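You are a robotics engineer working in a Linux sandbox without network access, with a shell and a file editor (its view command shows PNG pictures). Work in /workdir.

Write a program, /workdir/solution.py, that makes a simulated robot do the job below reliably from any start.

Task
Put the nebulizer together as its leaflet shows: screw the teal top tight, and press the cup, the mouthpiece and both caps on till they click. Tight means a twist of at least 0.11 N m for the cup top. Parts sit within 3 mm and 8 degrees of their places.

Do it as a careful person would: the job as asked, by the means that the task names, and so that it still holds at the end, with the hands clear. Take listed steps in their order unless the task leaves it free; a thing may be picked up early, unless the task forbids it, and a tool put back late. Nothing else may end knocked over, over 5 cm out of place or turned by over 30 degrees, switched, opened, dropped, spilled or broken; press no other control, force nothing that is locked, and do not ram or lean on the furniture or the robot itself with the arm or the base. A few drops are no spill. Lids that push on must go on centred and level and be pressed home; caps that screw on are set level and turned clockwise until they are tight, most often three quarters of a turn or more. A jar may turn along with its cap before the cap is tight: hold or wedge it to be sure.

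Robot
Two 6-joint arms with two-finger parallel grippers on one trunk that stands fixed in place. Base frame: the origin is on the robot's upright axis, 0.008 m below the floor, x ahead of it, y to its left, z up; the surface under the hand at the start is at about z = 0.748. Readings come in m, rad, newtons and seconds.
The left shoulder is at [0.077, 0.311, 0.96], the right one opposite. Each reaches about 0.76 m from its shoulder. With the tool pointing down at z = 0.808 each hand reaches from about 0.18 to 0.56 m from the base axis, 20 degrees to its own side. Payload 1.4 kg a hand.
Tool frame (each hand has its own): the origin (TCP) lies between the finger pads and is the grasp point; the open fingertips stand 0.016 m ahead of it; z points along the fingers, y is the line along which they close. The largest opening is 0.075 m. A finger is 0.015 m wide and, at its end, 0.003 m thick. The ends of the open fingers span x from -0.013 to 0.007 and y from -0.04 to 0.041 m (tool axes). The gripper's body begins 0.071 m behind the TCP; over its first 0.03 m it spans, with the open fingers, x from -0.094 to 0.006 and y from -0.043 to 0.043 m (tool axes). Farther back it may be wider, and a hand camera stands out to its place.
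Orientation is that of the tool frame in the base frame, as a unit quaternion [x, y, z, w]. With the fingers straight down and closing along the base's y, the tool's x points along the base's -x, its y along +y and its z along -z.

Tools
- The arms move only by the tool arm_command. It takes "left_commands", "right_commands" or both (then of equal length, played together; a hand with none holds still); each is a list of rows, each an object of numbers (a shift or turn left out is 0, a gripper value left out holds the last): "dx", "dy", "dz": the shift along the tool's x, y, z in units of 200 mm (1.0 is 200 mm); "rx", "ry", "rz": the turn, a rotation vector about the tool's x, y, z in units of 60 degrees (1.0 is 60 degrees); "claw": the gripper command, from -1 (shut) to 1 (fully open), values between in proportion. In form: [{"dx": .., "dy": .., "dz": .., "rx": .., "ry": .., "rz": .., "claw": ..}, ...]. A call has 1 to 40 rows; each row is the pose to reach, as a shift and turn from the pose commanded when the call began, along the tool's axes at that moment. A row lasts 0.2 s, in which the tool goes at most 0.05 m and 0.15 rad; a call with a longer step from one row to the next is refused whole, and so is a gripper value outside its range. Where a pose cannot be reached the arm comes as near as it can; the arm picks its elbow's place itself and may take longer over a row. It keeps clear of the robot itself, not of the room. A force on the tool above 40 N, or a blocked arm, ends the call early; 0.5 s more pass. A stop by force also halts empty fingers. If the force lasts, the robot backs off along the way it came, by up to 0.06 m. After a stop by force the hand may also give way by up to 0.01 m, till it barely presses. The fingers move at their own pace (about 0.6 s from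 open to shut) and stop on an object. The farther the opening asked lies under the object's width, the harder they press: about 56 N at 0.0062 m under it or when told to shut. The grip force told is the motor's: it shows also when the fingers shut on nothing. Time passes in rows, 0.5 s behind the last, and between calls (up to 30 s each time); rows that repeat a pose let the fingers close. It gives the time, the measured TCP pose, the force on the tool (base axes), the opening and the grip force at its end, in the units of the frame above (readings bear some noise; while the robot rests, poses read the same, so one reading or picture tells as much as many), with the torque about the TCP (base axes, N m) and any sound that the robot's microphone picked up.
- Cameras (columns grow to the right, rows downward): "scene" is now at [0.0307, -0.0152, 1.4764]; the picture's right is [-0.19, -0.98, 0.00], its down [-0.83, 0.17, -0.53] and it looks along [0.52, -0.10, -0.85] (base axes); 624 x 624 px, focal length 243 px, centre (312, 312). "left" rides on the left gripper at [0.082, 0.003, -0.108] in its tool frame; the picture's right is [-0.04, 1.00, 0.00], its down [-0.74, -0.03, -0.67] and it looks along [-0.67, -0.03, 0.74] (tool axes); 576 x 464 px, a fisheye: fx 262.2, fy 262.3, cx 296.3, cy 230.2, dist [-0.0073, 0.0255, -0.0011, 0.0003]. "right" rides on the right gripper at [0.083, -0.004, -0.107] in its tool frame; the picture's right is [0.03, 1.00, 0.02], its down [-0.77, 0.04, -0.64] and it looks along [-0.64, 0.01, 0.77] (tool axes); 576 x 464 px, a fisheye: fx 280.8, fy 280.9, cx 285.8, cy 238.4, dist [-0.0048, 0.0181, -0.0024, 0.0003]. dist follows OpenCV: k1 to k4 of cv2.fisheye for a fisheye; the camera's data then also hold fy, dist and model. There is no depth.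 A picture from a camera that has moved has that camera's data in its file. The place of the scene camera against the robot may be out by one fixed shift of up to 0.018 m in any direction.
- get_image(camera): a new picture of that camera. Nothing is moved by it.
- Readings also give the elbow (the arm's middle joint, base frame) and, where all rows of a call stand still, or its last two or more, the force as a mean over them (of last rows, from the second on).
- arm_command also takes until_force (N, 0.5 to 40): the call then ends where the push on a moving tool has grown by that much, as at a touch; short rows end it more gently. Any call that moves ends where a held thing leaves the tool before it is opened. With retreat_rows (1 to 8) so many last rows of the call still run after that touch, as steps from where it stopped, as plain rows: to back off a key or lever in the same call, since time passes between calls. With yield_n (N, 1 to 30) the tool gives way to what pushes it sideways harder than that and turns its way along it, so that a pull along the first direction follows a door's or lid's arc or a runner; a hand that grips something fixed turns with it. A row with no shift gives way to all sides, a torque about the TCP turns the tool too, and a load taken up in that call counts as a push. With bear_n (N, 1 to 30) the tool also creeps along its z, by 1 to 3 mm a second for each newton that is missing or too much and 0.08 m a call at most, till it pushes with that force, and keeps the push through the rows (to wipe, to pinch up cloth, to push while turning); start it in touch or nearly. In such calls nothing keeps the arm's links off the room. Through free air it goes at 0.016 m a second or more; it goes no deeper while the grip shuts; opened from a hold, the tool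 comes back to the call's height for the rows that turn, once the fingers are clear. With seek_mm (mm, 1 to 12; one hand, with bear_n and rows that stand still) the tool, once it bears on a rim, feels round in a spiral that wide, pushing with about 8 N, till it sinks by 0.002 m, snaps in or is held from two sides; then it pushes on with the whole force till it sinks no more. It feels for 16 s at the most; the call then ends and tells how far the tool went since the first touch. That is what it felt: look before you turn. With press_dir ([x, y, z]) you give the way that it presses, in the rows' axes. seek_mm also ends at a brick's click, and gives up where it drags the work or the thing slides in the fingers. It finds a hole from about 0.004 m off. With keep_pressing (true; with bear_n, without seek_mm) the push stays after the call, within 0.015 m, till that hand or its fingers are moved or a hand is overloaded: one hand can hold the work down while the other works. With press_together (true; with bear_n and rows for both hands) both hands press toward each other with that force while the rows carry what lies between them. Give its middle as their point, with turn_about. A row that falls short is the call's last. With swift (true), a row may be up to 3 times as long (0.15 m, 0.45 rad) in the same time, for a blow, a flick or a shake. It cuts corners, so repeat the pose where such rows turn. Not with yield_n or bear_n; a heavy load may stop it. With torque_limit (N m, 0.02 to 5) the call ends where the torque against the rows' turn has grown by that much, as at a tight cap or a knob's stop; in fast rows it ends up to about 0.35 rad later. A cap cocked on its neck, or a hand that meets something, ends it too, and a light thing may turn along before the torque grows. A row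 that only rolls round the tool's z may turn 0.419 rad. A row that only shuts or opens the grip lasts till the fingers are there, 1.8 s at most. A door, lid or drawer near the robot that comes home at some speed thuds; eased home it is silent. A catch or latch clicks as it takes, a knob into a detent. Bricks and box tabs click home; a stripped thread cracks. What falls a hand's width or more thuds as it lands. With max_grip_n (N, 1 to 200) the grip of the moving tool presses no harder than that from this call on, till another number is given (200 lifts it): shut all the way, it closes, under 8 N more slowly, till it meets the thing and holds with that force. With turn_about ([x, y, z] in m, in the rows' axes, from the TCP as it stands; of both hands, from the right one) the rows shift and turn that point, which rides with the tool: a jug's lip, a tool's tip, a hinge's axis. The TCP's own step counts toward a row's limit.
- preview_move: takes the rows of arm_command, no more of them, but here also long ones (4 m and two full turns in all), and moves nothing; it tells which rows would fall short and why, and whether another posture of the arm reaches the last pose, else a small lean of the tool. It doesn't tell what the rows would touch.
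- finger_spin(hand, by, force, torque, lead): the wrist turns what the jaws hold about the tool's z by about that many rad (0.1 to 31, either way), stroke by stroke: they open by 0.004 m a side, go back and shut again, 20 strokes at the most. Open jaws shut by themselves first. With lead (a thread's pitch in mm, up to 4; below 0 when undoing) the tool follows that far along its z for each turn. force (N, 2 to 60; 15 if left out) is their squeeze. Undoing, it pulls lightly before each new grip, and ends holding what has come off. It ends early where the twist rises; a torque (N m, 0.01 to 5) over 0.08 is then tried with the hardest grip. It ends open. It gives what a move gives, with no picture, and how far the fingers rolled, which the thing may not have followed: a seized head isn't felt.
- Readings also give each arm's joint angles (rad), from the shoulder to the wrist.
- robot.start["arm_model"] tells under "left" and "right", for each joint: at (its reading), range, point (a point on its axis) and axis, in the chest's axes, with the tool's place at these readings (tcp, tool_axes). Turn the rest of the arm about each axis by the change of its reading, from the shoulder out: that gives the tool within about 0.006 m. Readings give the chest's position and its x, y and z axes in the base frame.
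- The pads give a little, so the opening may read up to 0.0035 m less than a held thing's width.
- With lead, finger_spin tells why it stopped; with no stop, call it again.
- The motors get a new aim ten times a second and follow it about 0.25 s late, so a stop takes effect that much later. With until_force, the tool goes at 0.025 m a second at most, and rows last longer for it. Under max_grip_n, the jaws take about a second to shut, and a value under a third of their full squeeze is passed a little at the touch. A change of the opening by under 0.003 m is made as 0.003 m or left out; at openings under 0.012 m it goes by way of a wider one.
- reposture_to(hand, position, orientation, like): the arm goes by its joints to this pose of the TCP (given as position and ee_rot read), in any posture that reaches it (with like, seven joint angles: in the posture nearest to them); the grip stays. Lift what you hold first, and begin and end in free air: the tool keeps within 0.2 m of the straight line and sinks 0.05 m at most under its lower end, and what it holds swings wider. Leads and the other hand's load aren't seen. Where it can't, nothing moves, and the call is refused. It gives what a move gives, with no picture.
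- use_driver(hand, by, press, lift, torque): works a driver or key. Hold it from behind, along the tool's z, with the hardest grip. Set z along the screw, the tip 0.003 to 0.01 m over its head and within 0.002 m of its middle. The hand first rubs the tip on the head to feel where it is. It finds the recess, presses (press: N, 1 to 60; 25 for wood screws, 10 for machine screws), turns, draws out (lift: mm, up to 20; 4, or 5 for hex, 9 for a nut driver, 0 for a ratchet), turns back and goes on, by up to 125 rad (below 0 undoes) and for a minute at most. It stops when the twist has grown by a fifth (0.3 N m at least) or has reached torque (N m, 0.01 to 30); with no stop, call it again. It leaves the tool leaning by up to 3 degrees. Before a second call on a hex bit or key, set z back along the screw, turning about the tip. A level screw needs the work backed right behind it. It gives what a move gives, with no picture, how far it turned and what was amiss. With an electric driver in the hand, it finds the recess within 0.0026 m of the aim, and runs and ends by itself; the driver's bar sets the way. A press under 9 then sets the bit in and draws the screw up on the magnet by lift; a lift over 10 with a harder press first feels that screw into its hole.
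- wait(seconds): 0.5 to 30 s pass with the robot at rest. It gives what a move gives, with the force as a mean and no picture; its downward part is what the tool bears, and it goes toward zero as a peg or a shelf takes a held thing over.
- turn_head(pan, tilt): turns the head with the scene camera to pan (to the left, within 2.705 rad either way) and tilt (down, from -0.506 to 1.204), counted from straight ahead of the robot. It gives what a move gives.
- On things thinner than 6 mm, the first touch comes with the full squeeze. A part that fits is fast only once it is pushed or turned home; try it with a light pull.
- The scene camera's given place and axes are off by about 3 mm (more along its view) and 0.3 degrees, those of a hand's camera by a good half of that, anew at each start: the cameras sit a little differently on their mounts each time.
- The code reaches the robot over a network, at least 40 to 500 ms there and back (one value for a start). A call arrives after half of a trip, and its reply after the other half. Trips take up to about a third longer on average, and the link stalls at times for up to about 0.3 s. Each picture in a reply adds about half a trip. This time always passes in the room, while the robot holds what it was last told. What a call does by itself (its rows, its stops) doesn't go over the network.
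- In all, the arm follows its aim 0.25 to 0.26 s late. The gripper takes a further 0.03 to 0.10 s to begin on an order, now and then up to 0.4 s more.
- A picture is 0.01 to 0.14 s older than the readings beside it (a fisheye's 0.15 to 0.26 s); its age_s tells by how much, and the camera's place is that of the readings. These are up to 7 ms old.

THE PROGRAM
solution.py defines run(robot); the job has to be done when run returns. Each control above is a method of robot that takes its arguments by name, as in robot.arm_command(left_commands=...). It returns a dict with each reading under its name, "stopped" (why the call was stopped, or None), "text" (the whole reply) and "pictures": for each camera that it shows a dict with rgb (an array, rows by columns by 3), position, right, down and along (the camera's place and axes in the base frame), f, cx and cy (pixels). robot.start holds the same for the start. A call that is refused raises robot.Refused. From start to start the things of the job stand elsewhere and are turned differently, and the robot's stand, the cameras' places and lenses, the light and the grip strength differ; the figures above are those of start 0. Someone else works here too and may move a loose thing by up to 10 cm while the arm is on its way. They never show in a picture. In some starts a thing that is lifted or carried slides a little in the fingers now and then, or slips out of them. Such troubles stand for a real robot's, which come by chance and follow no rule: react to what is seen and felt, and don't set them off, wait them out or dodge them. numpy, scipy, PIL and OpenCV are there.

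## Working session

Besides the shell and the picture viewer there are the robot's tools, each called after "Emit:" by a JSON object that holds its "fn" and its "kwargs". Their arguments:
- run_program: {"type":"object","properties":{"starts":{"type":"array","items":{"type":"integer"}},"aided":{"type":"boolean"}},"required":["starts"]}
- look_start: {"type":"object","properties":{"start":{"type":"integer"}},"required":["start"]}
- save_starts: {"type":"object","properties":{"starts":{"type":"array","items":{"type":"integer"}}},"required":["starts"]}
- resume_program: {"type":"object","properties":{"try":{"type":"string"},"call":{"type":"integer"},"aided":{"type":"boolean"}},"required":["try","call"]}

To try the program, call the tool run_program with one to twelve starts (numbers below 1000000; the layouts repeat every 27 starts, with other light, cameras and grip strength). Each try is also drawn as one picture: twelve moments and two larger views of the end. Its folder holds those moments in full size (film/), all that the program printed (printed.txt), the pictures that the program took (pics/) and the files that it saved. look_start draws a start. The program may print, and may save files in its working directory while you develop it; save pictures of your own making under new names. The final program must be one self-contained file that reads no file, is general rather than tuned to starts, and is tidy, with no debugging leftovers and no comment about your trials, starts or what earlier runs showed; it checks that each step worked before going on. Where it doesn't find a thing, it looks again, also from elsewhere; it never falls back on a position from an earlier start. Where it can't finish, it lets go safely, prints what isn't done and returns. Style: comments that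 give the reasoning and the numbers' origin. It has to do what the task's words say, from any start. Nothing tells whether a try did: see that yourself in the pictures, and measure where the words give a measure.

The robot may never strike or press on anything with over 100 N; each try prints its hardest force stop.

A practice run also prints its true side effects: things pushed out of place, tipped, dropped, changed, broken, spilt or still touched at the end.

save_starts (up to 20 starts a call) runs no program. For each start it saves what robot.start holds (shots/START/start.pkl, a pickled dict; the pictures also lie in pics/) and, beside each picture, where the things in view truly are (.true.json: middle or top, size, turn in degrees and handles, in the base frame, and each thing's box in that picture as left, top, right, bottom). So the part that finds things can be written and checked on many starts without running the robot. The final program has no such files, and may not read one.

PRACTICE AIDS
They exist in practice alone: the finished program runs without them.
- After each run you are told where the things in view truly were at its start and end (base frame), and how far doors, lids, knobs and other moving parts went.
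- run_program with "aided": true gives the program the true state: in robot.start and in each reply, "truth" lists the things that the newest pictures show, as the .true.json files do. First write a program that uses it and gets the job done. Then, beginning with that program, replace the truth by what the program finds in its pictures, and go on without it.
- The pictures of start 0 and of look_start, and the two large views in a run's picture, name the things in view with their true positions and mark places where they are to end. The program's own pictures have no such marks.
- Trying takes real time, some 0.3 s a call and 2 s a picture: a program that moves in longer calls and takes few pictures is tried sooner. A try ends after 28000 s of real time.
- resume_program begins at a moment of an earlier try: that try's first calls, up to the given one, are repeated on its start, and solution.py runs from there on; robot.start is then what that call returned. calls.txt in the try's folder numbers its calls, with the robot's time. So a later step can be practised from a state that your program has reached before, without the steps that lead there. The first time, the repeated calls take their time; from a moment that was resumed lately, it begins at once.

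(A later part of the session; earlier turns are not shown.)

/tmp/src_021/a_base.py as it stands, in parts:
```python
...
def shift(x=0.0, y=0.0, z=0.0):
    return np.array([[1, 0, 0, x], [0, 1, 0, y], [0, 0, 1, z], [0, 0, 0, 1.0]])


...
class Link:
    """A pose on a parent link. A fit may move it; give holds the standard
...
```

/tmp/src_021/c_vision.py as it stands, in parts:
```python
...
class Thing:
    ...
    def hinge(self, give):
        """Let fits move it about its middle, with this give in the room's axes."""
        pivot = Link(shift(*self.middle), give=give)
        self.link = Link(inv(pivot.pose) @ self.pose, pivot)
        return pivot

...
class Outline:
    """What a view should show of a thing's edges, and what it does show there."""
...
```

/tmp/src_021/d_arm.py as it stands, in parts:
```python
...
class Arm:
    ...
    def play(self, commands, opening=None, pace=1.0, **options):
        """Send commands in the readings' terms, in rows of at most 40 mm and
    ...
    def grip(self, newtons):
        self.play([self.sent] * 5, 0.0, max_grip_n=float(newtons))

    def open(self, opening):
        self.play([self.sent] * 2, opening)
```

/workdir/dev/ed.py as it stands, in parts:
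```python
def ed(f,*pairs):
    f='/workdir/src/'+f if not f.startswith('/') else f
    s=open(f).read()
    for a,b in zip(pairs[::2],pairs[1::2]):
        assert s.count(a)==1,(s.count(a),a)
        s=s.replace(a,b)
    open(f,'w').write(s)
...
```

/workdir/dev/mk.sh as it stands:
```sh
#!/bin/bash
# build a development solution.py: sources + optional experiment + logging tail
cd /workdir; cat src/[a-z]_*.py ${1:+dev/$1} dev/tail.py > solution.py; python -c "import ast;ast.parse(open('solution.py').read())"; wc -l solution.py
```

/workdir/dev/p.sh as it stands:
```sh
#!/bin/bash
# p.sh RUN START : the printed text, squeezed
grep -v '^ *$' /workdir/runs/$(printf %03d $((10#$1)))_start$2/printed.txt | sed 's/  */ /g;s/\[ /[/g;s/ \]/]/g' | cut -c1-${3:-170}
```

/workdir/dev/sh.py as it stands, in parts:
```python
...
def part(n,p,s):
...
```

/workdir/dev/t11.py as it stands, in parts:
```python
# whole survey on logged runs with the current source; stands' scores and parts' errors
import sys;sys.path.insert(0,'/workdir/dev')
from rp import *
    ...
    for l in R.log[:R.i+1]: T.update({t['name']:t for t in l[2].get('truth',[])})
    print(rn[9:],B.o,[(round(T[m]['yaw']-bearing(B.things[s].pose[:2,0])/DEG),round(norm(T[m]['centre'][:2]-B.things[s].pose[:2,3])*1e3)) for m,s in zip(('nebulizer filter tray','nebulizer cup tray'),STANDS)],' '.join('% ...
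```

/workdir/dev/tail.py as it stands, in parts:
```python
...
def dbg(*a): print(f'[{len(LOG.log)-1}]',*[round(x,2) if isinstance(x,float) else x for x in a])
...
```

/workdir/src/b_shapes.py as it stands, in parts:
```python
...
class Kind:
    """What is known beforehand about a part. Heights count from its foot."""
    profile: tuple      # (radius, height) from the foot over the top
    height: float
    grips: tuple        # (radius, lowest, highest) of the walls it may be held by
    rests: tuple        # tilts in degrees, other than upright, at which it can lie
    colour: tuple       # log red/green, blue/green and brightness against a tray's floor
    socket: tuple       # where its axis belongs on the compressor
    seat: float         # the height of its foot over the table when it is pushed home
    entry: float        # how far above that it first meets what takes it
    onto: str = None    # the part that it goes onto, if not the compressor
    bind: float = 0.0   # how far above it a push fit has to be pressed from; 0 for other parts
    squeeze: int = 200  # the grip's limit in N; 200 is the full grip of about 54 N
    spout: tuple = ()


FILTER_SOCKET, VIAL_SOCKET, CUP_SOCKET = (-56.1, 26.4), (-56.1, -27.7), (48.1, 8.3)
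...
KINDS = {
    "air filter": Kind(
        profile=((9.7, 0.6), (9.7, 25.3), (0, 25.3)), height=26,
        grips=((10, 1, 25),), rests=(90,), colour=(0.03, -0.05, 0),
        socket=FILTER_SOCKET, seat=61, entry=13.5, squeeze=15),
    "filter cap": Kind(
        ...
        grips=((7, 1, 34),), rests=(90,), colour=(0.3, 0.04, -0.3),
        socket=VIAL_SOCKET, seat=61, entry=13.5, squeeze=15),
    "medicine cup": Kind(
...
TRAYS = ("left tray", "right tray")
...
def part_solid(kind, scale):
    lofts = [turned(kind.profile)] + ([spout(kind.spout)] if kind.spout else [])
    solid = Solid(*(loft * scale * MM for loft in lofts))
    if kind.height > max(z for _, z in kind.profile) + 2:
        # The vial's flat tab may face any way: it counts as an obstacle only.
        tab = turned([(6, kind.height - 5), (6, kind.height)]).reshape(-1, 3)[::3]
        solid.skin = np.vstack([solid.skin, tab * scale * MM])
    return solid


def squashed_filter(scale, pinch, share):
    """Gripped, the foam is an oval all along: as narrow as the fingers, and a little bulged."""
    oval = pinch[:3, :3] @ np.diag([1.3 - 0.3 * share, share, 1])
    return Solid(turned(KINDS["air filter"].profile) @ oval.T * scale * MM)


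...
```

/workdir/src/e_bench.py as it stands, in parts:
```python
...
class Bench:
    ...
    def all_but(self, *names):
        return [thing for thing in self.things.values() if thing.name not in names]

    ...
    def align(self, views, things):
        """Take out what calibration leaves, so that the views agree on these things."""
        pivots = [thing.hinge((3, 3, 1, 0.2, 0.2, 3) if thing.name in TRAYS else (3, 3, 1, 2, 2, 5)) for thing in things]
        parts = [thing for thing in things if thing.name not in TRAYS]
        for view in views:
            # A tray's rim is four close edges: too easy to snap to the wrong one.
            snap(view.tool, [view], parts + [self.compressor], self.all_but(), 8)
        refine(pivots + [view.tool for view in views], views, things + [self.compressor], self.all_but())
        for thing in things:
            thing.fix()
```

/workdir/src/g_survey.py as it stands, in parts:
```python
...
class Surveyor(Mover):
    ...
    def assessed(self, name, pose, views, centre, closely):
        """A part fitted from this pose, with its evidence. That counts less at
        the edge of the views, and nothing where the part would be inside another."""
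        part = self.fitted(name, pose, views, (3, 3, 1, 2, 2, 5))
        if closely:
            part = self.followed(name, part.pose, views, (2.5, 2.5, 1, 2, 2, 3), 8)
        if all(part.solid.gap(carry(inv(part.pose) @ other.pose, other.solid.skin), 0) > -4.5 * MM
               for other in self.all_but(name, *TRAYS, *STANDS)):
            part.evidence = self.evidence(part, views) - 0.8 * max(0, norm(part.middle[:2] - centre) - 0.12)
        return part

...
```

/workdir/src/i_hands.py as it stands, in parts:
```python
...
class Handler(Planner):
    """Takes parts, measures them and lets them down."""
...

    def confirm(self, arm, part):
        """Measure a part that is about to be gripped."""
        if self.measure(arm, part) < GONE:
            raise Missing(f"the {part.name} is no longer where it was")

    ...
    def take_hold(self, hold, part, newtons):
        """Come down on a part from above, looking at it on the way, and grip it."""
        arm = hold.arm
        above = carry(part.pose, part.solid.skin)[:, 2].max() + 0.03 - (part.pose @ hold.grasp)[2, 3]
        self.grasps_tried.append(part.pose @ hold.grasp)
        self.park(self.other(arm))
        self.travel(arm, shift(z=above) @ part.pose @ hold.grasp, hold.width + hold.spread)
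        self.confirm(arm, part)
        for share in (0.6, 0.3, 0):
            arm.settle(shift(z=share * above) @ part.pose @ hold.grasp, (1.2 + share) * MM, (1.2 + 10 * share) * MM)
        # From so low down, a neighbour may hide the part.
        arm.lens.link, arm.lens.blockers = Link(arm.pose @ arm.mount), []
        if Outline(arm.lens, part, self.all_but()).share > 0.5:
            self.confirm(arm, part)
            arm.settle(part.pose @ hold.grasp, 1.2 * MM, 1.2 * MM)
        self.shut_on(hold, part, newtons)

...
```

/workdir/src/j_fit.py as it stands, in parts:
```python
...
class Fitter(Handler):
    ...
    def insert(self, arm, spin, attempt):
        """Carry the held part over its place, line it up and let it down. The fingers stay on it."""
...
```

View /tmp/a.png

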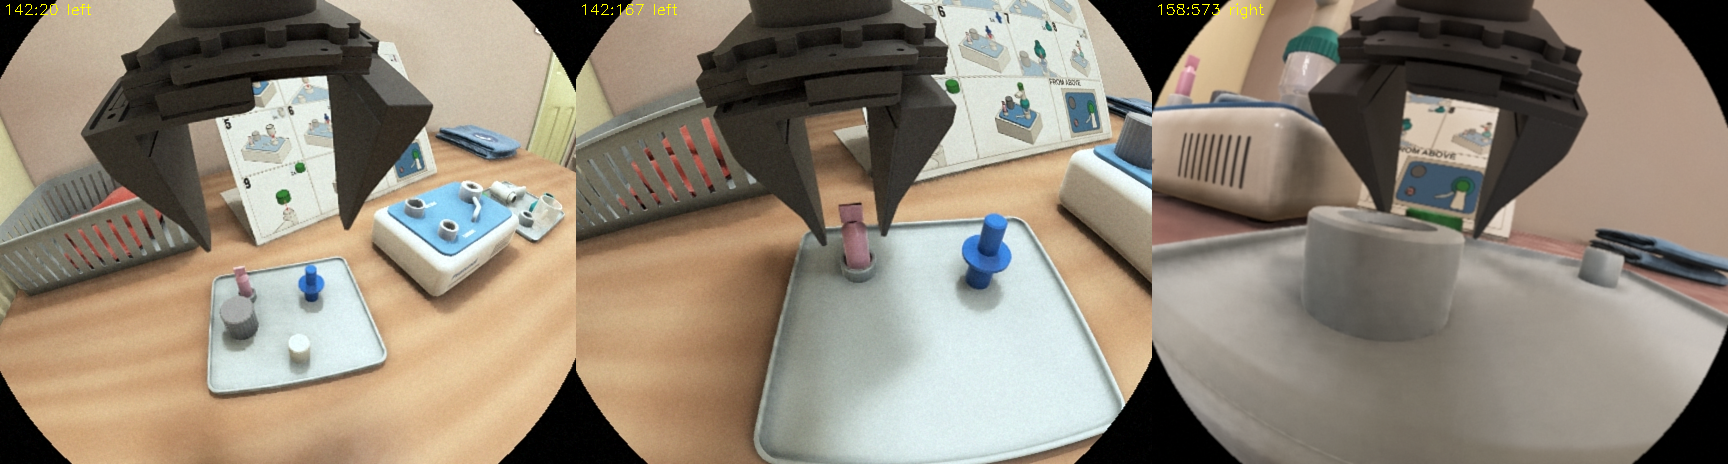

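```bash
cd /workdir; cat > /tmp/f1.py <<'E'
import sys;sys.path.insert(0,'/workdir/dev')
from ed import *
ed('b_shapes.py','''    spout: tuple = ()
''','''    spout: tuple = ()
    tab: bool = False   # whether a flat tab, which may face any way, stands above the profile
''',
'''socket=VIAL_SOCKET, seat=61, entry=13.5, squeeze=15)''','''socket=VIAL_SOCKET, seat=61, entry=13.5, squeeze=15, tab=True)''',
'''    if kind.height > max(z for _, z in kind.profile) + 2:
        # The vial's flat tab may face any way: it counts as an obstacle only.
''','''    if kind.tab:
        # It counts as an obstacle only.
''',
'''def squashed_filter''','''def resting_give(name):
    """How far a fit may move a thing that rests on the table or on a tray."""
    if name in TRAYS:
        return np.array([3, 3, 1, 0.2, 0.2, 3])
    # A tab that faces the camera looks like more of the body, and would draw the fit upward.
    return np.array([3, 3, 0 if KINDS[name].tab else 1, 2, 2, 5])


def squashed_filter''')
ed('e_bench.py','''thing.hinge((3, 3, 1, 0.2, 0.2, 3) if thing.name in TRAYS else (3, 3, 1, 2, 2, 5))''','''thing.hinge(resting_give(thing.name))''')
ed('g_survey.py','''views, (3, 3, 1, 2, 2, 5))''','''views, resting_give(name))''','''views, (2.5, 2.5, 1, 2, 2, 3), 8)''','''views, np.minimum(resting_give(name), 2.6), 8)''')
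ed('i_hands.py','''        self.confirm(arm, part)
        for share in (0.6, 0.3, 0):''','''        self.confirm(arm, part)
        from_above = self.exposure(arm, part)
        for share in (0.6, 0.3, 0):''',
'''        arm.lens.link, arm.lens.blockers = Link(arm.pose @ arm.mount), []
        if Outline(arm.lens, part, self.all_but()).share > 0.5:
''','''        if self.exposure(arm, part) > 0.75 * from_above:
''',
'''    def confirm(self''','''    def exposure(self, arm, part):
        """The share of a part's outline that other things leave open to a hand's camera."""
        arm.lens.link, arm.lens.blockers = Link(arm.pose @ arm.mount), []
        return Outline(arm.lens, part, self.all_but()).share

    def confirm(self''',
'''        # From so low down''','''        dbg('exposure', from_above, self.exposure(arm, part))
        # From so low down''')
E
python /tmp/f1.py; export OMP_NUM_THREADS=1 OPENBLAS_NUM_THREADS=1; sed -i "s/,flush=True)/,(B.things['saline vial'].pose[:3,3]*1e3-[0,0,748]).round(1),flush=True)/" dev/t11.py; L=$(cd runs; ls -d 023_start*); (echo $L | xargs -n 6 -P 2 timeout 570 python dev/t11.py) 2>&1 | cut -c1-170
```

```text
105  0.10 0.02 -0.04 -0.03 | 0.10 0.03 | [(0, 12), (-1, 11)] 0.46 0.47 0.42 0.31 0.58 0.35 0.32 0.44 [506.7 238.    3.6]
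149  0.05 0.01 -0.02 -0.04 | 0.02 0.02 | [(0, 6), (0, 7)] 0.42 0.44 0.29 0.34 0.51 0.47 0.43 0.61 [517.1 280.8   3.7]
152  0.16 0.08 -0.03 -0.05 | 0.09 0.03 | [(0, 6), (0, 5)] 0.45 0.49 0.32 0.41 0.59 0.40 0.39 0.59 [504.5 327.6  -0.4]
137  0.15 0.02 -0.02 0.00 | 0.06 0.04 | [(0, 12), (0, 13)] 0.45 0.47 0.33 0.37 0.54 0.38 0.37 0.54 [455.6 360.3   3.7]
155  0.25 0.02 -0.01 -0.02 | 0.07 -0.02 | [(1, 15), (2, 26)] 0.42 0.50 0.42 0.35 0.52 0.39 0.34 0.55 [602.3 343.3   3.3]
140  0.10 0.05 -0.01 -0.04 | 0.15 0.04 | [(0, 17), (0, 17)] 0.43 0.43 0.42 0.34 0.51 0.43 0.36 0.52 [429.8 250.5   3.5]
142  0.09 0.01 -0.03 -0.03 | 0.10 0.04 | [(1, 9), (0, 8)] 0.39 0.46 0.23 0.29 0.55 0.38 0.42 0.59 [514.8 272.9   3.6]
158  0.08 0.02 -0.00 -0.03 | 0.00 -0.01 | [(0, 8), (0, 6)] 0.45 0.43 0.42 0.37 0.57 0.43 0.45 0.59 [525.1 230.4   3.8]
161  0.14 0.04 -0.03 -0.04 | 0.10 0.01 | [(0, 12), (0, 14)] 0.42 0.43 0.45 0.30 0.55 0.43 0.37 0.57 [494.6  87.1   3.7]
144  0.25 -0.02 -0.04 -0.03 | 0.21 -0.01 | [(0, 15), (0, 15)] 0.38 0.35 0.42 0.28 0.50 0.43 0.39 0.62 [482.8 247.8   3.6]
85  0.14 0.00 -0.03 -0.05 | 0.10 0.05 | [(0, 4), (1, 7)] 0.43 0.44 0.40 0.33 0.50 0.41 0.35 0.59 [517.3 236.6   3.5]
146  0.18 0.03 -0.05 -0.02 | 0.02 -0.01 | [(0, 12), (0, 7)] 0.45 0.50 0.42 0.34 0.56 0.41 0.36 0.42 [552.1 215.5   3.8]
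```

```bash
cd /workdir; cat > dev/x_drop.py <<'E'


# ---- experiment: let go of parts on purpose, to test the recovery
_pick=Handler.pick;_dropped=set()
def _pick_drop(self,hold,part):
    _pick(self,hold,part)
    h=int(self.robot.start['pictures']['scene']['rgb'].sum());i=list(KINDS).index(part.name)
    if i>=2*(h%4) and part.name not in _dropped:
        _dropped.add(part.name);arm=hold.arm;held,arm.held=arm.held,None
        if (h//4+i)%2: arm.play([shift(-0.07,0.03*arm.mirror,0.02)@arm.sent]*2)
        arm.open(arm.opening+0.012);arm.grip(15);arm.held=held;dbg('DROPPED',part.name,arm.opening*1e3)
        arm.play([arm.sent])
Handler.pick=_pick_drop
E
dev/mk.sh x_drop.py
```

```text
2195 solution.py
```

Emit:
{"fn": "run_program", "kwargs": {"starts": [142,158,165,168,172,175,177,180], "aided": true}}

```text
start 142: the program ran to its end; ended at 1599 s after 872 calls; force stops 0; side effects: none; picture: runs/024_start142/film.png
truly, at the start (base frame, m): nebulizer compressor middle [0.503, -0.004, 0.789], turned -82.0 degrees; air filter middle [0.427, 0.236, 0.766], turned -142.0 degrees; saline vial middle [0.514, 0.27, 0.778], turned 85.0 degrees; mist baffle middle [0.491, 0.202, 0.776], turned -53.0 degrees; filter cap middle [0.477, 0.282, 0.769], turned 114.0 degrees; medicine cup middle [0.456, -0.196, 0.781], turned 88.0 degrees; cup top middle [0.48, -0.256, 0.774], turned 83.0 degrees; mouthpiece middle [0.55, -0.239, 0.767], turned -92.0 degrees; valve cap middle [0.563, -0.157, 0.761], turned 131.0 degrees; nebulizer filter tray middle [0.473, 0.234, 0.759], turned -97.0 degrees; nebulizer cup tray middle [0.517, -0.228, 0.76], turned -84.0 degrees
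truly, at the end (base frame, m): nebulizer compressor middle [0.503, -0.004, 0.789], turned -82.0 degrees; saline vial middle [0.468, 0.046, 0.834], turned 89.0 degrees; mist baffle middle [0.517, -0.049, 0.857], turned -74.0 degrees; filter cap middle [0.521, 0.054, 0.825], turned 77.0 degrees; medicine cup middle [0.517, -0.049, 0.841], turned 70.0 degrees; cup top middle [0.517, -0.049, 0.879], turned 146.0 degrees; mouthpiece middle [0.497, -0.052, 0.91], turned -81.0 degrees; valve cap middle [0.517, -0.049, 0.934], turned 170.0 degrees; nebulizer filter tray middle [0.471, 0.235, 0.759], turned -96.0 degrees; nebulizer cup tray middle [0.519, -0.225, 0.76], turned -84.0 degrees

start 158: the program ran to its end; ended at 2037 s after 850 calls; force stops 0; side effects: none; picture: runs/024_start158/film.png
truly, at the start (base frame, m): nebulizer compressor middle [0.554, -0.083, 0.787], turned -75.0 degrees; air filter middle [0.498, 0.109, 0.762], turned -79.0 degrees; saline vial middle [0.525, 0.222, 0.775], turned -155.0 degrees; mist baffle middle [0.54, 0.142, 0.773], turned -159.0 degrees; filter cap middle [0.497, 0.189, 0.766], turned -71.0 degrees; medicine cup middle [0.488, -0.27, 0.779], turned -82.0 degrees; cup top middle [0.584, -0.422, 0.767], turned -126.0 degrees; mouthpiece middle [0.572, -0.324, 0.775], turned -172.0 degrees; valve cap middle [0.575, -0.255, 0.757], turned 94.0 degrees; nebulizer cup tray middle [0.53, -0.309, 0.756], turned -82.0 degrees; nebulizer filter tray middle [0.527, 0.16, 0.754], turned -79.0 degrees
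truly, at the end (base frame, m): nebulizer compressor middle [0.467, -0.067, 0.787], turned -78.0 degrees; saline vial middle [0.426, -0.016, 0.835], turned 173.0 degrees; mist baffle middle [0.486, -0.115, 0.861], turned 168.0 degrees; filter cap middle [0.481, -0.003, 0.826], turned -134.0 degrees; medicine cup middle [0.487, -0.115, 0.843], turned -56.0 degrees; cup top middle [0.487, -0.115, 0.884], turned 162.0 degrees; mouthpiece middle [0.339, -0.256, 0.761], turned 74.0 degrees; valve cap middle [0.572, -0.257, 0.757], turned 94.0 degrees; nebulizer cup tray middle [0.525, -0.308, 0.756], turned -82.0 degrees; nebulizer filter tray middle [0.527, 0.16, 0.754], turned -79.0 degrees

start 165: the program ran to its end; ended at 2372 s after 1039 calls; force stops 0; side effects: none; picture: runs/024_start165/film.png
truly, at the start (base frame, m): nebulizer compressor middle [0.596, -0.12, 0.776], turned -113.0 degrees; air filter middle [0.548, 0.088, 0.752], turned -92.0 degrees; saline vial middle [0.625, 0.172, 0.764], turned -174.0 degrees; mist baffle middle [0.637, 0.134, 0.762], turned 45.0 degrees; filter cap middle [0.55, 0.163, 0.755], turned 62.0 degrees; medicine cup middle [0.488, -0.294, 0.768], turned -145.0 degrees; cup top middle [0.478, -0.379, 0.76], turned -42.0 degrees; mouthpiece middle [0.56, -0.361, 0.764], turned 178.0 degrees; valve cap middle [0.559, -0.273, 0.747], turned 112.0 degrees; nebulizer cup tray middle [0.521, -0.339, 0.745], turned -92.0 degrees
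truly, at the end (base frame, m): nebulizer compressor middle [0.596, -0.12, 0.776], turned -113.0 degrees; saline vial middle [0.591, -0.055, 0.823], turned 107.0 degrees; mist baffle middle [0.629, 0.136, 0.762], turned 48.0 degrees; filter cap middle [0.643, -0.077, 0.814], turned 38.0 degrees; medicine cup middle [0.403, -0.298, 0.763], turned -44.0 degrees; cup top middle [0.477, -0.378, 0.76], turned -42.0 degrees; mouthpiece middle [0.558, -0.36, 0.764], turned 178.0 degrees; valve cap middle [0.557, -0.272, 0.747], turned 112.0 degrees; nebulizer cup tray middle [0.519, -0.338, 0.745], turned -92.0 degrees

start 168: the program ran to its end; ended at 977 s after 584 calls; force stops 0; side effects: none; picture: runs/024_start168/film.png
truly, at the start (base frame, m): nebulizer compressor middle [0.528, 0.075, 0.776], turned -87.0 degrees; air filter middle [0.388, 0.26, 0.754], turned -30.0 degrees; saline vial middle [0.462, 0.388, 0.765], turned -152.0 degrees; mist baffle middle [0.473, 0.27, 0.763], turned -76.0 degrees; filter cap middle [0.386, 0.367, 0.757], turned -14.0 degrees; medicine cup middle [0.506, -0.092, 0.769], turned -95.0 degrees; cup top middle [0.565, -0.271, 0.758], turned -179.0 degrees; mouthpiece middle [0.57, -0.157, 0.765], turned 175.0 degrees; valve cap middle [0.567, -0.092, 0.749], turned -163.0 degrees; nebulizer filter tray middle [0.431, 0.316, 0.746], turned -81.0 degrees
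truly, at the end (base frame, m): nebulizer compressor middle [0.528, 0.075, 0.776], turned -87.0 degrees; air filter middle [0.55, 0.129, 0.808], turned -20.0 degrees; saline vial middle [0.462, 0.388, 0.765], turned -152.0 degrees; mist baffle middle [0.473, 0.27, 0.763], turned -76.0 degrees; filter cap middle [0.342, 0.097, 0.753], turned 163.0 degrees; medicine cup middle [0.506, -0.092, 0.769], turned -95.0 degrees; cup top middle [0.565, -0.271, 0.758], turned -179.0 degrees; mouthpiece middle [0.57, -0.157, 0.765], turned 175.0 degrees; valve cap middle [0.567, -0.092, 0.749], turned -163.0 degrees; nebulizer filter tray middle [0.431, 0.316, 0.746], turned -80.0 degrees; nebulizer cup tray middle [0.536, -0.135, 0.748], turned -95.0 degrees; grey wash basket middle [0.627, 0.619, 0.796], turned -75.0 degrees

start 172: the program ran to its end; ended at 1326 s after 782 calls; force stops 0; side effects: none; picture: runs/024_start172/film.png
truly, at the start (base frame, m): nebulizer compressor middle [0.53, -0.043, 0.777], turned -97.0 degrees; air filter middle [0.462, 0.19, 0.754], turned -155.0 degrees; saline vial middle [0.529, 0.277, 0.762], turned -4.0 degrees; mist baffle middle [0.508, 0.153, 0.764], turned 120.0 degrees; filter cap middle [0.506, 0.231, 0.757], turned 72.0 degrees; medicine cup middle [0.476, -0.229, 0.769], turned -23.0 degrees; cup top middle [0.446, -0.321, 0.762], turned -166.0 degrees; mouthpiece middle [0.533, -0.302, 0.765], turned 169.0 degrees; valve cap middle [0.556, -0.228, 0.749], turned -92.0 degrees; nebulizer cup tray middle [0.501, -0.276, 0.747], turned -101.0 degrees; nebulizer filter tray middle [0.497, 0.184, 0.746], turned -91.0 degrees
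truly, at the end (base frame, m): nebulizer compressor middle [0.53, -0.043, 0.777], turned -97.0 degrees; saline vial middle [0.51, 0.014, 0.821], turned -41.0 degrees; mist baffle middle [0.531, -0.09, 0.844], turned 82.0 degrees; filter cap middle [0.562, 0.008, 0.812], turned 61.0 degrees; medicine cup middle [0.532, -0.09, 0.828], turned -19.0 degrees; cup top middle [0.532, -0.09, 0.866], turned -121.0 degrees; mouthpiece middle [0.512, -0.088, 0.896], turned -96.0 degrees; valve cap middle [0.532, -0.09, 0.92], turned -131.0 degrees; nebulizer cup tray middle [0.498, -0.275, 0.747], turned -101.0 degrees; nebulizer filter tray middle [0.497, 0.184, 0.746], turned -91.0 degrees

start 175: the program ran to its end; ended at 1464 s after 790 calls; force stops 0; side effects: none; picture: runs/024_start175/film.png
truly, at the start (base frame, m): nebulizer compressor middle [0.509, 0.035, 0.787], turned -91.0 degrees; air filter middle [0.487, 0.255, 0.763], turned -88.0 degrees; saline vial middle [0.566, 0.304, 0.776], turned -166.0 degrees; mist baffle middle [0.55, 0.266, 0.773], turned -169.0 degrees; filter cap middle [0.51, 0.316, 0.766], turned 115.0 degrees; medicine cup middle [0.462, -0.161, 0.779], turned -65.0 degrees; cup top middle [0.466, -0.315, 0.767], turned 4.0 degrees; mouthpiece middle [0.543, -0.21, 0.775], turned 171.0 degrees; valve cap middle [0.571, -0.125, 0.758], turned -77.0 degrees; nebulizer cup tray middle [0.509, -0.183, 0.757], turned -99.0 degrees; nebulizer filter tray middle [0.522, 0.278, 0.755], turned -79.0 degrees
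truly, at the end (base frame, m): nebulizer compressor middle [0.509, 0.035, 0.787], turned -91.0 degrees; saline vial middle [0.481, 0.093, 0.834], turned 166.0 degrees; mist baffle middle [0.516, -0.013, 0.858], turned 146.0 degrees; filter cap middle [0.537, 0.092, 0.825], turned 85.0 degrees; medicine cup middle [0.517, -0.014, 0.841], turned -49.0 degrees; cup top middle [0.517, -0.014, 0.881], turned -19.0 degrees; mouthpiece middle [0.495, -0.014, 0.913], turned -89.0 degrees; valve cap middle [0.517, -0.014, 0.938], turned -109.0 degrees; nebulizer filter tray middle [0.522, 0.278, 0.755], turned -79.0 degrees; nebulizer cup tray middle [0.508, -0.183, 0.757], turned -99.0 degrees

start 177: the program ran to its end; ended at 3435 s after 1551 calls; force stops 0; side effects: none; picture: runs/024_start177/film.png
truly, at the start (base frame, m): nebulizer compressor middle [0.548, 0.054, 0.785], turned -68.0 degrees; air filter middle [0.451, 0.233, 0.761], turned 168.0 degrees; saline vial middle [0.508, 0.346, 0.774], turned -2.0 degrees; mist baffle middle [0.499, 0.25, 0.772], turned -55.0 degrees; filter cap middle [0.534, 0.286, 0.764], turned 103.0 degrees; medicine cup middle [0.503, -0.143, 0.778], turned -139.0 degrees; cup top middle [0.531, -0.331, 0.765], turned -40.0 degrees; mouthpiece middle [0.581, -0.201, 0.773], turned -176.0 degrees; valve cap middle [0.558, -0.138, 0.756], turned 130.0 degrees; nebulizer filter tray middle [0.478, 0.289, 0.753], turned -100.0 degrees; nebulizer cup tray middle [0.541, -0.184, 0.755], turned -86.0 degrees
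truly, at the end (base frame, m): nebulizer compressor middle [0.548, 0.054, 0.785], turned -68.0 degrees; saline vial middle [0.5, 0.096, 0.832], turned 32.0 degrees; mist baffle middle [0.574, 0.011, 0.857], turned -60.0 degrees; filter cap middle [0.551, 0.117, 0.823], turned 46.0 degrees; medicine cup middle [0.574, 0.011, 0.839], turned 37.0 degrees; cup top middle [0.574, 0.011, 0.88], turned 20.0 degrees; mouthpiece middle [0.525, -0.153, 0.764], turned 169.0 degrees; valve cap middle [0.557, -0.139, 0.756], turned 131.0 degrees; nebulizer filter tray middle [0.478, 0.289, 0.753], turned -100.0 degrees; nebulizer cup tray middle [0.538, -0.184, 0.755], turned -86.0 degrees

start 180: the program ran to its end; ended at 1449 s after 565 calls; force stops 0; side effects: none; picture: runs/024_start180/film.png
truly, at the start (base frame, m): nebulizer compressor middle [0.525, -0.048, 0.783], turned -81.0 degrees; air filter middle [0.473, 0.192, 0.761], turned -12.0 degrees; saline vial middle [0.459, 0.309, 0.768], turned 127.0 degrees; mist baffle middle [0.524, 0.164, 0.77], turned -154.0 degrees; filter cap middle [0.443, 0.263, 0.764], turned 69.0 degrees; medicine cup middle [0.471, -0.216, 0.776], turned -86.0 degrees; cup top middle [0.468, -0.373, 0.764], turned -98.0 degrees; mouthpiece middle [0.541, -0.269, 0.772], turned -176.0 degrees; valve cap middle [0.546, -0.205, 0.756], turned -96.0 degrees; nebulizer filter tray middle [0.489, 0.215, 0.753], turned -88.0 degrees; nebulizer cup tray middle [0.505, -0.253, 0.755], turned -86.0 degrees
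truly, at the end (base frame, m): nebulizer compressor middle [0.525, -0.048, 0.783], turned -81.0 degrees; saline vial middle [0.492, -0.001, 0.825], turned 91.0 degrees; mist baffle middle [0.5, 0.05, 0.758], turned -123.0 degrees; filter cap middle [0.541, 0.007, 0.816], turned 66.0 degrees; medicine cup middle [0.54, -0.091, 0.831], turned -60.0 degrees; cup top middle [0.468, -0.373, 0.764], turned -98.0 degrees; mouthpiece middle [0.535, -0.267, 0.771], turned -174.0 degrees; valve cap middle [0.537, -0.204, 0.756], turned -94.0 degrees; nebulizer cup tray middle [0.498, -0.253, 0.755], turned -84.0 degrees; nebulizer filter tray middle [0.488, 0.215, 0.753], turned -88.0 degrees
```

```bash
cd /workdir; for d in runs/024_start*; do s=${d##*start}; echo "=== $s"; dev/p.sh 24 $s 150 | grep -E 'DROPPED|Traceback|Stopped|Not done|assembled|detour|Error|File|REFUSED|^[a-z ]*:' | grep -v 'slipped out' | sed 's/^[a-z ]*: the//' | tr '\n' ';' | cut -c1-900; echo; done
```

```text
=== 142
[192] DROPPED saline vial 0.0;[213] detour 15.35;[282] DROPPED medicine cup 0.0;[384] DROPPED mist baffle 0.0;[483] DROPPED cup top 0.0;[636] DROPPED mouthpiece 0.0;[790] DROPPED valve cap 0.3;The nebulizer is assembled.;

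=== 158
[488] DROPPED mouthpiece 0.0;[508] detour 12.26; mouthpiece is no longer where it was;[541] detour 14.8; right hand is held up by something;[550] detour 16.45; right hand is held up by something;[560] detour 18.63; mouthpiece is no longer where it was;[575] detour 20.75; mouthpiece is not to be found; mouthpiece is not to be found; mouthpiece is not to be found;Stopped: the mouthpiece could not be fitted;Not done: mouthpiece, valve cap;

=== 165
[184] DROPPED saline vial 0.0;[206] detour inf; saline vial cannot be taken as it seems to lie;[218] detour 31.56; left hand is held up by something;[250] detour 30.53;[394] DROPPED medicine cup 0.0; medicine cup is not to be found; medicine cup is not to be found; medicine cup is no longer where it was; medicine cup is no longer where it was; medicine cup is not to be found; medicine cup is not to be found; medicine cup is not to be found; medicine cup is not to be found;Stopped: the medicine cup could not be fitted;Not done: medicine cup, mist baffle, cup top, mouthpiece, valve cap;

=== 168
[57] DROPPED air filter 0.0;[149] DROPPED filter cap 0.6; filter cap has not gone into its place; filter cap has not gone into its place; filter cap has not gone into its place; filter cap has not gone into its place; filter cap has not gone into its place; filter cap has not gone into its place;Stopped: the filter cap could not be fitted;Not done: filter cap, saline vial, medicine cup, mist baffle, cup top, mouthpiece, valve cap;

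=== 172
[305] DROPPED mist baffle 0.0;[399] DROPPED cup top 0.0;[565] DROPPED mouthpiece 0.0;[669] DROPPED valve cap 0.0; valve cap is no longer where it was;The nebulizer is assembled.;

=== 175
[319] DROPPED mist baffle 0.0;[419] DROPPED cup top 0.0;[576] DROPPED mouthpiece 0.0; right hand is held up by something;[699] DROPPED valve cap 0.0;The nebulizer is assembled.;

=== 177
[60] DROPPED air filter 0.0;[80] detour 9.69;[206] DROPPED filter cap 0.0;[309] DROPPED saline vial 0.0;[329] detour 11.59;[458] DROPPED medicine cup 0.0;[594] DROPPED mist baffle 0.0;[693] DROPPED cup top 0.0;[877] DROPPED mouthpiece 0.0; mouthpiece is not to be found; mouthpiece is not to be found; mouthpiece is not to be found; mouthpiece is not to be found; mouthpiece is not to be found; mouthpiece is not to be found; mouthpiece is not to be found; mouthpiece is not to be found;Stopped: the mouthpiece could not be fitted;Not done: mouthpiece, valve cap;

=== 180
[67] DROPPED air filter 0.0;[174] DROPPED filter cap 0.0;[278] DROPPED saline vial 0.4;[370] DROPPED medicine cup 0.0;[472] DROPPED mist baffle 0.0;[494] detour inf; mist baffle cannot be taken as it seems to lie;[504] detour inf; mist baffle cannot be taken as it seems to lie;[514] detour inf; mist baffle cannot be taken as it seems to lie;[524] detour inf; mist baffle cannot be taken as it seems to lie;[534] detour inf; mist baffle cannot be taken as it seems to lie;[544] detour inf; mist baffle cannot be taken as it seems to lie;[554] detour inf; mist baffle cannot be taken as it seems to lie;[564] detour inf; mist baffle cannot be taken as it seems to lie;Stopped: the mist baffle could not be fitted;Not done: mist baffle, cup top, mouthpiece, valve cap;
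```

```bash
cd /workdir; ls; wc -l src/*.py; cat dev/mk.sh; cat dev/s.sh; cat dev/p.sh; cat dev/tail.py; cat dev/x_drop.py
```

```text
dev
pics
runs
shots
solution.py
src
start0
   246 src/a_base.py
   156 src/b_shapes.py
   311 src/c_vision.py
   210 src/d_arm.py
   250 src/e_bench.py
   172 src/f_moves.py
   142 src/g_survey.py
   148 src/h_plans.py
   168 src/i_hands.py
   146 src/j_fit.py
   193 src/z_run.py
  2142 total
#!/bin/bash
# build a development solution.py: sources + optional experiment + logging tail
cd /workdir; cat src/[a-z]_*.py ${1:+dev/$1} dev/tail.py > solution.py; python -c "import ast;ast.parse(open('solution.py').read())"; wc -l solution.py
#!/bin/bash
# s.sh RUN : one short report a start
for d in /workdir/runs/$(printf %03d $((10#$1)))_start*; do s=${d##*start}; echo "=== $s $(/workdir/dev/p.sh $1 $s | grep -c 'heard: snap') snaps; $(/workdir/dev/p.sh $1 $s | grep END)"
/workdir/dev/p.sh $1 $s ${2:-130} | grep -E 'Traceback|Stopped|Not done|detour|Error|File|REFUSED|^[a-z ]*:|!|TROUBLE' | grep -vE "heard: snap'\]$|torque grew" | sed 's/; the commanded.*//' | awk '/TROUBLE/{print "   ^",$1,$3;next}{print}' | sed -z 's/\n   ^/ </g'
/workdir/dev/p.sh $1 $s | grep -E 'stroke' | awk '{t+=$4; if($5=="True")s=s" "$4"/"$9} END{print "  turned",t,"stops",s,"w",$NF}' | tr -d ']' | tr '\n' ' '
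/workdir/dev/p.sh $1 $s | grep -E 'inspect' | tail -8 | awk '{if($(NF-7)>0.4&&(m==""||$(NF-6)<m))m=$(NF-6); z=z" "$(NF-2); if(substr($(NF-1),2)+0>2)z=z $(NF-1); if($3=="mouthpiece")z=z $NF} END{print "| z"z,"ev",m}'; done
#!/bin/bash
# p.sh RUN START : the printed text, squeezed
grep -v '^ *$' /workdir/runs/$(printf %03d $((10#$1)))_start$2/printed.txt | sed 's/  */ /g;s/\[ /[/g;s/ \]/]/g' | cut -c1-${3:-170}


# ---- development only
import pickle as _pk, time as _tm, traceback as _tb
class _Log:
    def __init__(s,r): s.r=r;s.start=r.start;s.Refused=r.Refused;s.log=[('start',{},r.start)];s.truth={t['name']:t for t in r.start.get('truth',[])}
    def __getattr__(s,n):
        def f(**k):
            try: r=getattr(s.r,n)(**k)
            except s.r.Refused as e: s.log.append((n,k,{'refused':str(e)}));print('REFUSED',n,e);raise
            s.log.append((n,k,r));s.truth.update({t['name']:t for t in r.get('truth',[])})
            ex=[l for l in r['text'].split('\n') if l and not l.startswith(('left_','right_','chest','head','t:','stops so far')) and 'joints allow' not in l]
            if n!='get_image' and (ex or r['stopped']): print(f'   !{len(s.log)-1}',r['stopped'],ex)
            return r
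        return f
_run=run
def run(robot):
    global LOG
    np.set_printoptions(precision=2,suppress=True,linewidth=200);LOG=_Log(robot);t=_tm.process_time()
    try: _run(LOG)
    except Exception: print(_tb.format_exc())
    finally:
        _pk.dump(LOG.log,open('log.pkl','wb'));print('END calls',len(LOG.log),'pics',sum(l[0]=='get_image' for l in LOG.log),'cpu',round(_tm.process_time()-t));print(' '*2500)
def dbg(*a): print(f'[{len(LOG.log)-1}]',*[round(x,2) if isinstance(x,float) else x for x in a])
def tru(name,B):
    t=LOG.truth.get(name);c=LOG.truth.get('nebulizer compressor')
    if not t: return ''
    p=carry(inv(shift(*c['centre'][:2],c['foot_top_z'][0])@rz(c['yaw']*DEG)),np.array(t['centre']))*1e3/B.scale
    return 'T %.1f %.1f %.1f t%.0f y%.0f'%(*(p[:2]-KINDS[name].socket),p[2]-KINDS[name].height/2,t['tilt'],wrap((t['yaw']-c['yaw'])*DEG)/DEG)
def own(t,B):
    k=KINDS[t.name];P=inv(B.compressor.pose)@t.pose;p=carry(P,np.array([0,-21*bool(k.spout),k.height/2])*B.scale*MM)*1e3/B.scale
    return 'E %.1f %.1f %.1f t%.0f y%.0f'%(*(p[:2]-k.socket),p[2]-k.height/2,angle_between(P[:3,2],UP)/DEG,bearing(P[:2,0])/DEG)
def draw(views,things,others,on,n=380):
    for v in views:
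        c=v.project(on.middle[None])[0];half=(on.solid.radius+.022)/norm(on.middle-v.link.pose[:3,3])*v.focal[0];k=-n/2/half
        M=np.array([[k,0,n/2-k*c[0]],[0,k,n/2-k*c[1]]]);im=cv2.warpAffine(v.rgb,M,(n,n),flags=cv2.INTER_CUBIC)
        for l in outlines([v],things,others):
            for x,y in l.pixels@M[:,:2].T+M[:,2]:
                if 0<x<n-1 and 0<y<n-1: im[int(y):int(y)+2,int(x):int(x)+2]=(255,0,0) if l.thing is on else (255,255,0)
        draw.k=getattr(draw,'k',0)+1;cv2.putText(im,f'{draw.k} [{len(LOG.log)-1}]',(3,14),0,.5,(0,255,0),1);cv2.imwrite('d%03d.jpg'%draw.k,im[...,::-1])


# ---- experiment: let go of parts on purpose, to test the recovery
_pick=Handler.pick;_dropped=set()
def _pick_drop(self,hold,part):
    _pick(self,hold,part)
    h=int(self.robot.start['pictures']['scene']['rgb'].sum());i=list(KINDS).index(part.name)
    if i>=2*(h%4) and part.name not in _dropped:
        _dropped.add(part.name);arm=hold.arm;held,arm.held=arm.held,None
        if (h//4+i)%2: arm.play([shift(-0.07,0.03*arm.mirror,0.02)@arm.sent]*2)
        arm.open(arm.opening+0.012);arm.grip(15);arm.held=held;dbg('DROPPED',part.name,arm.opening*1e3)
        arm.play([arm.sent])
Handler.pick=_pick_drop
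```

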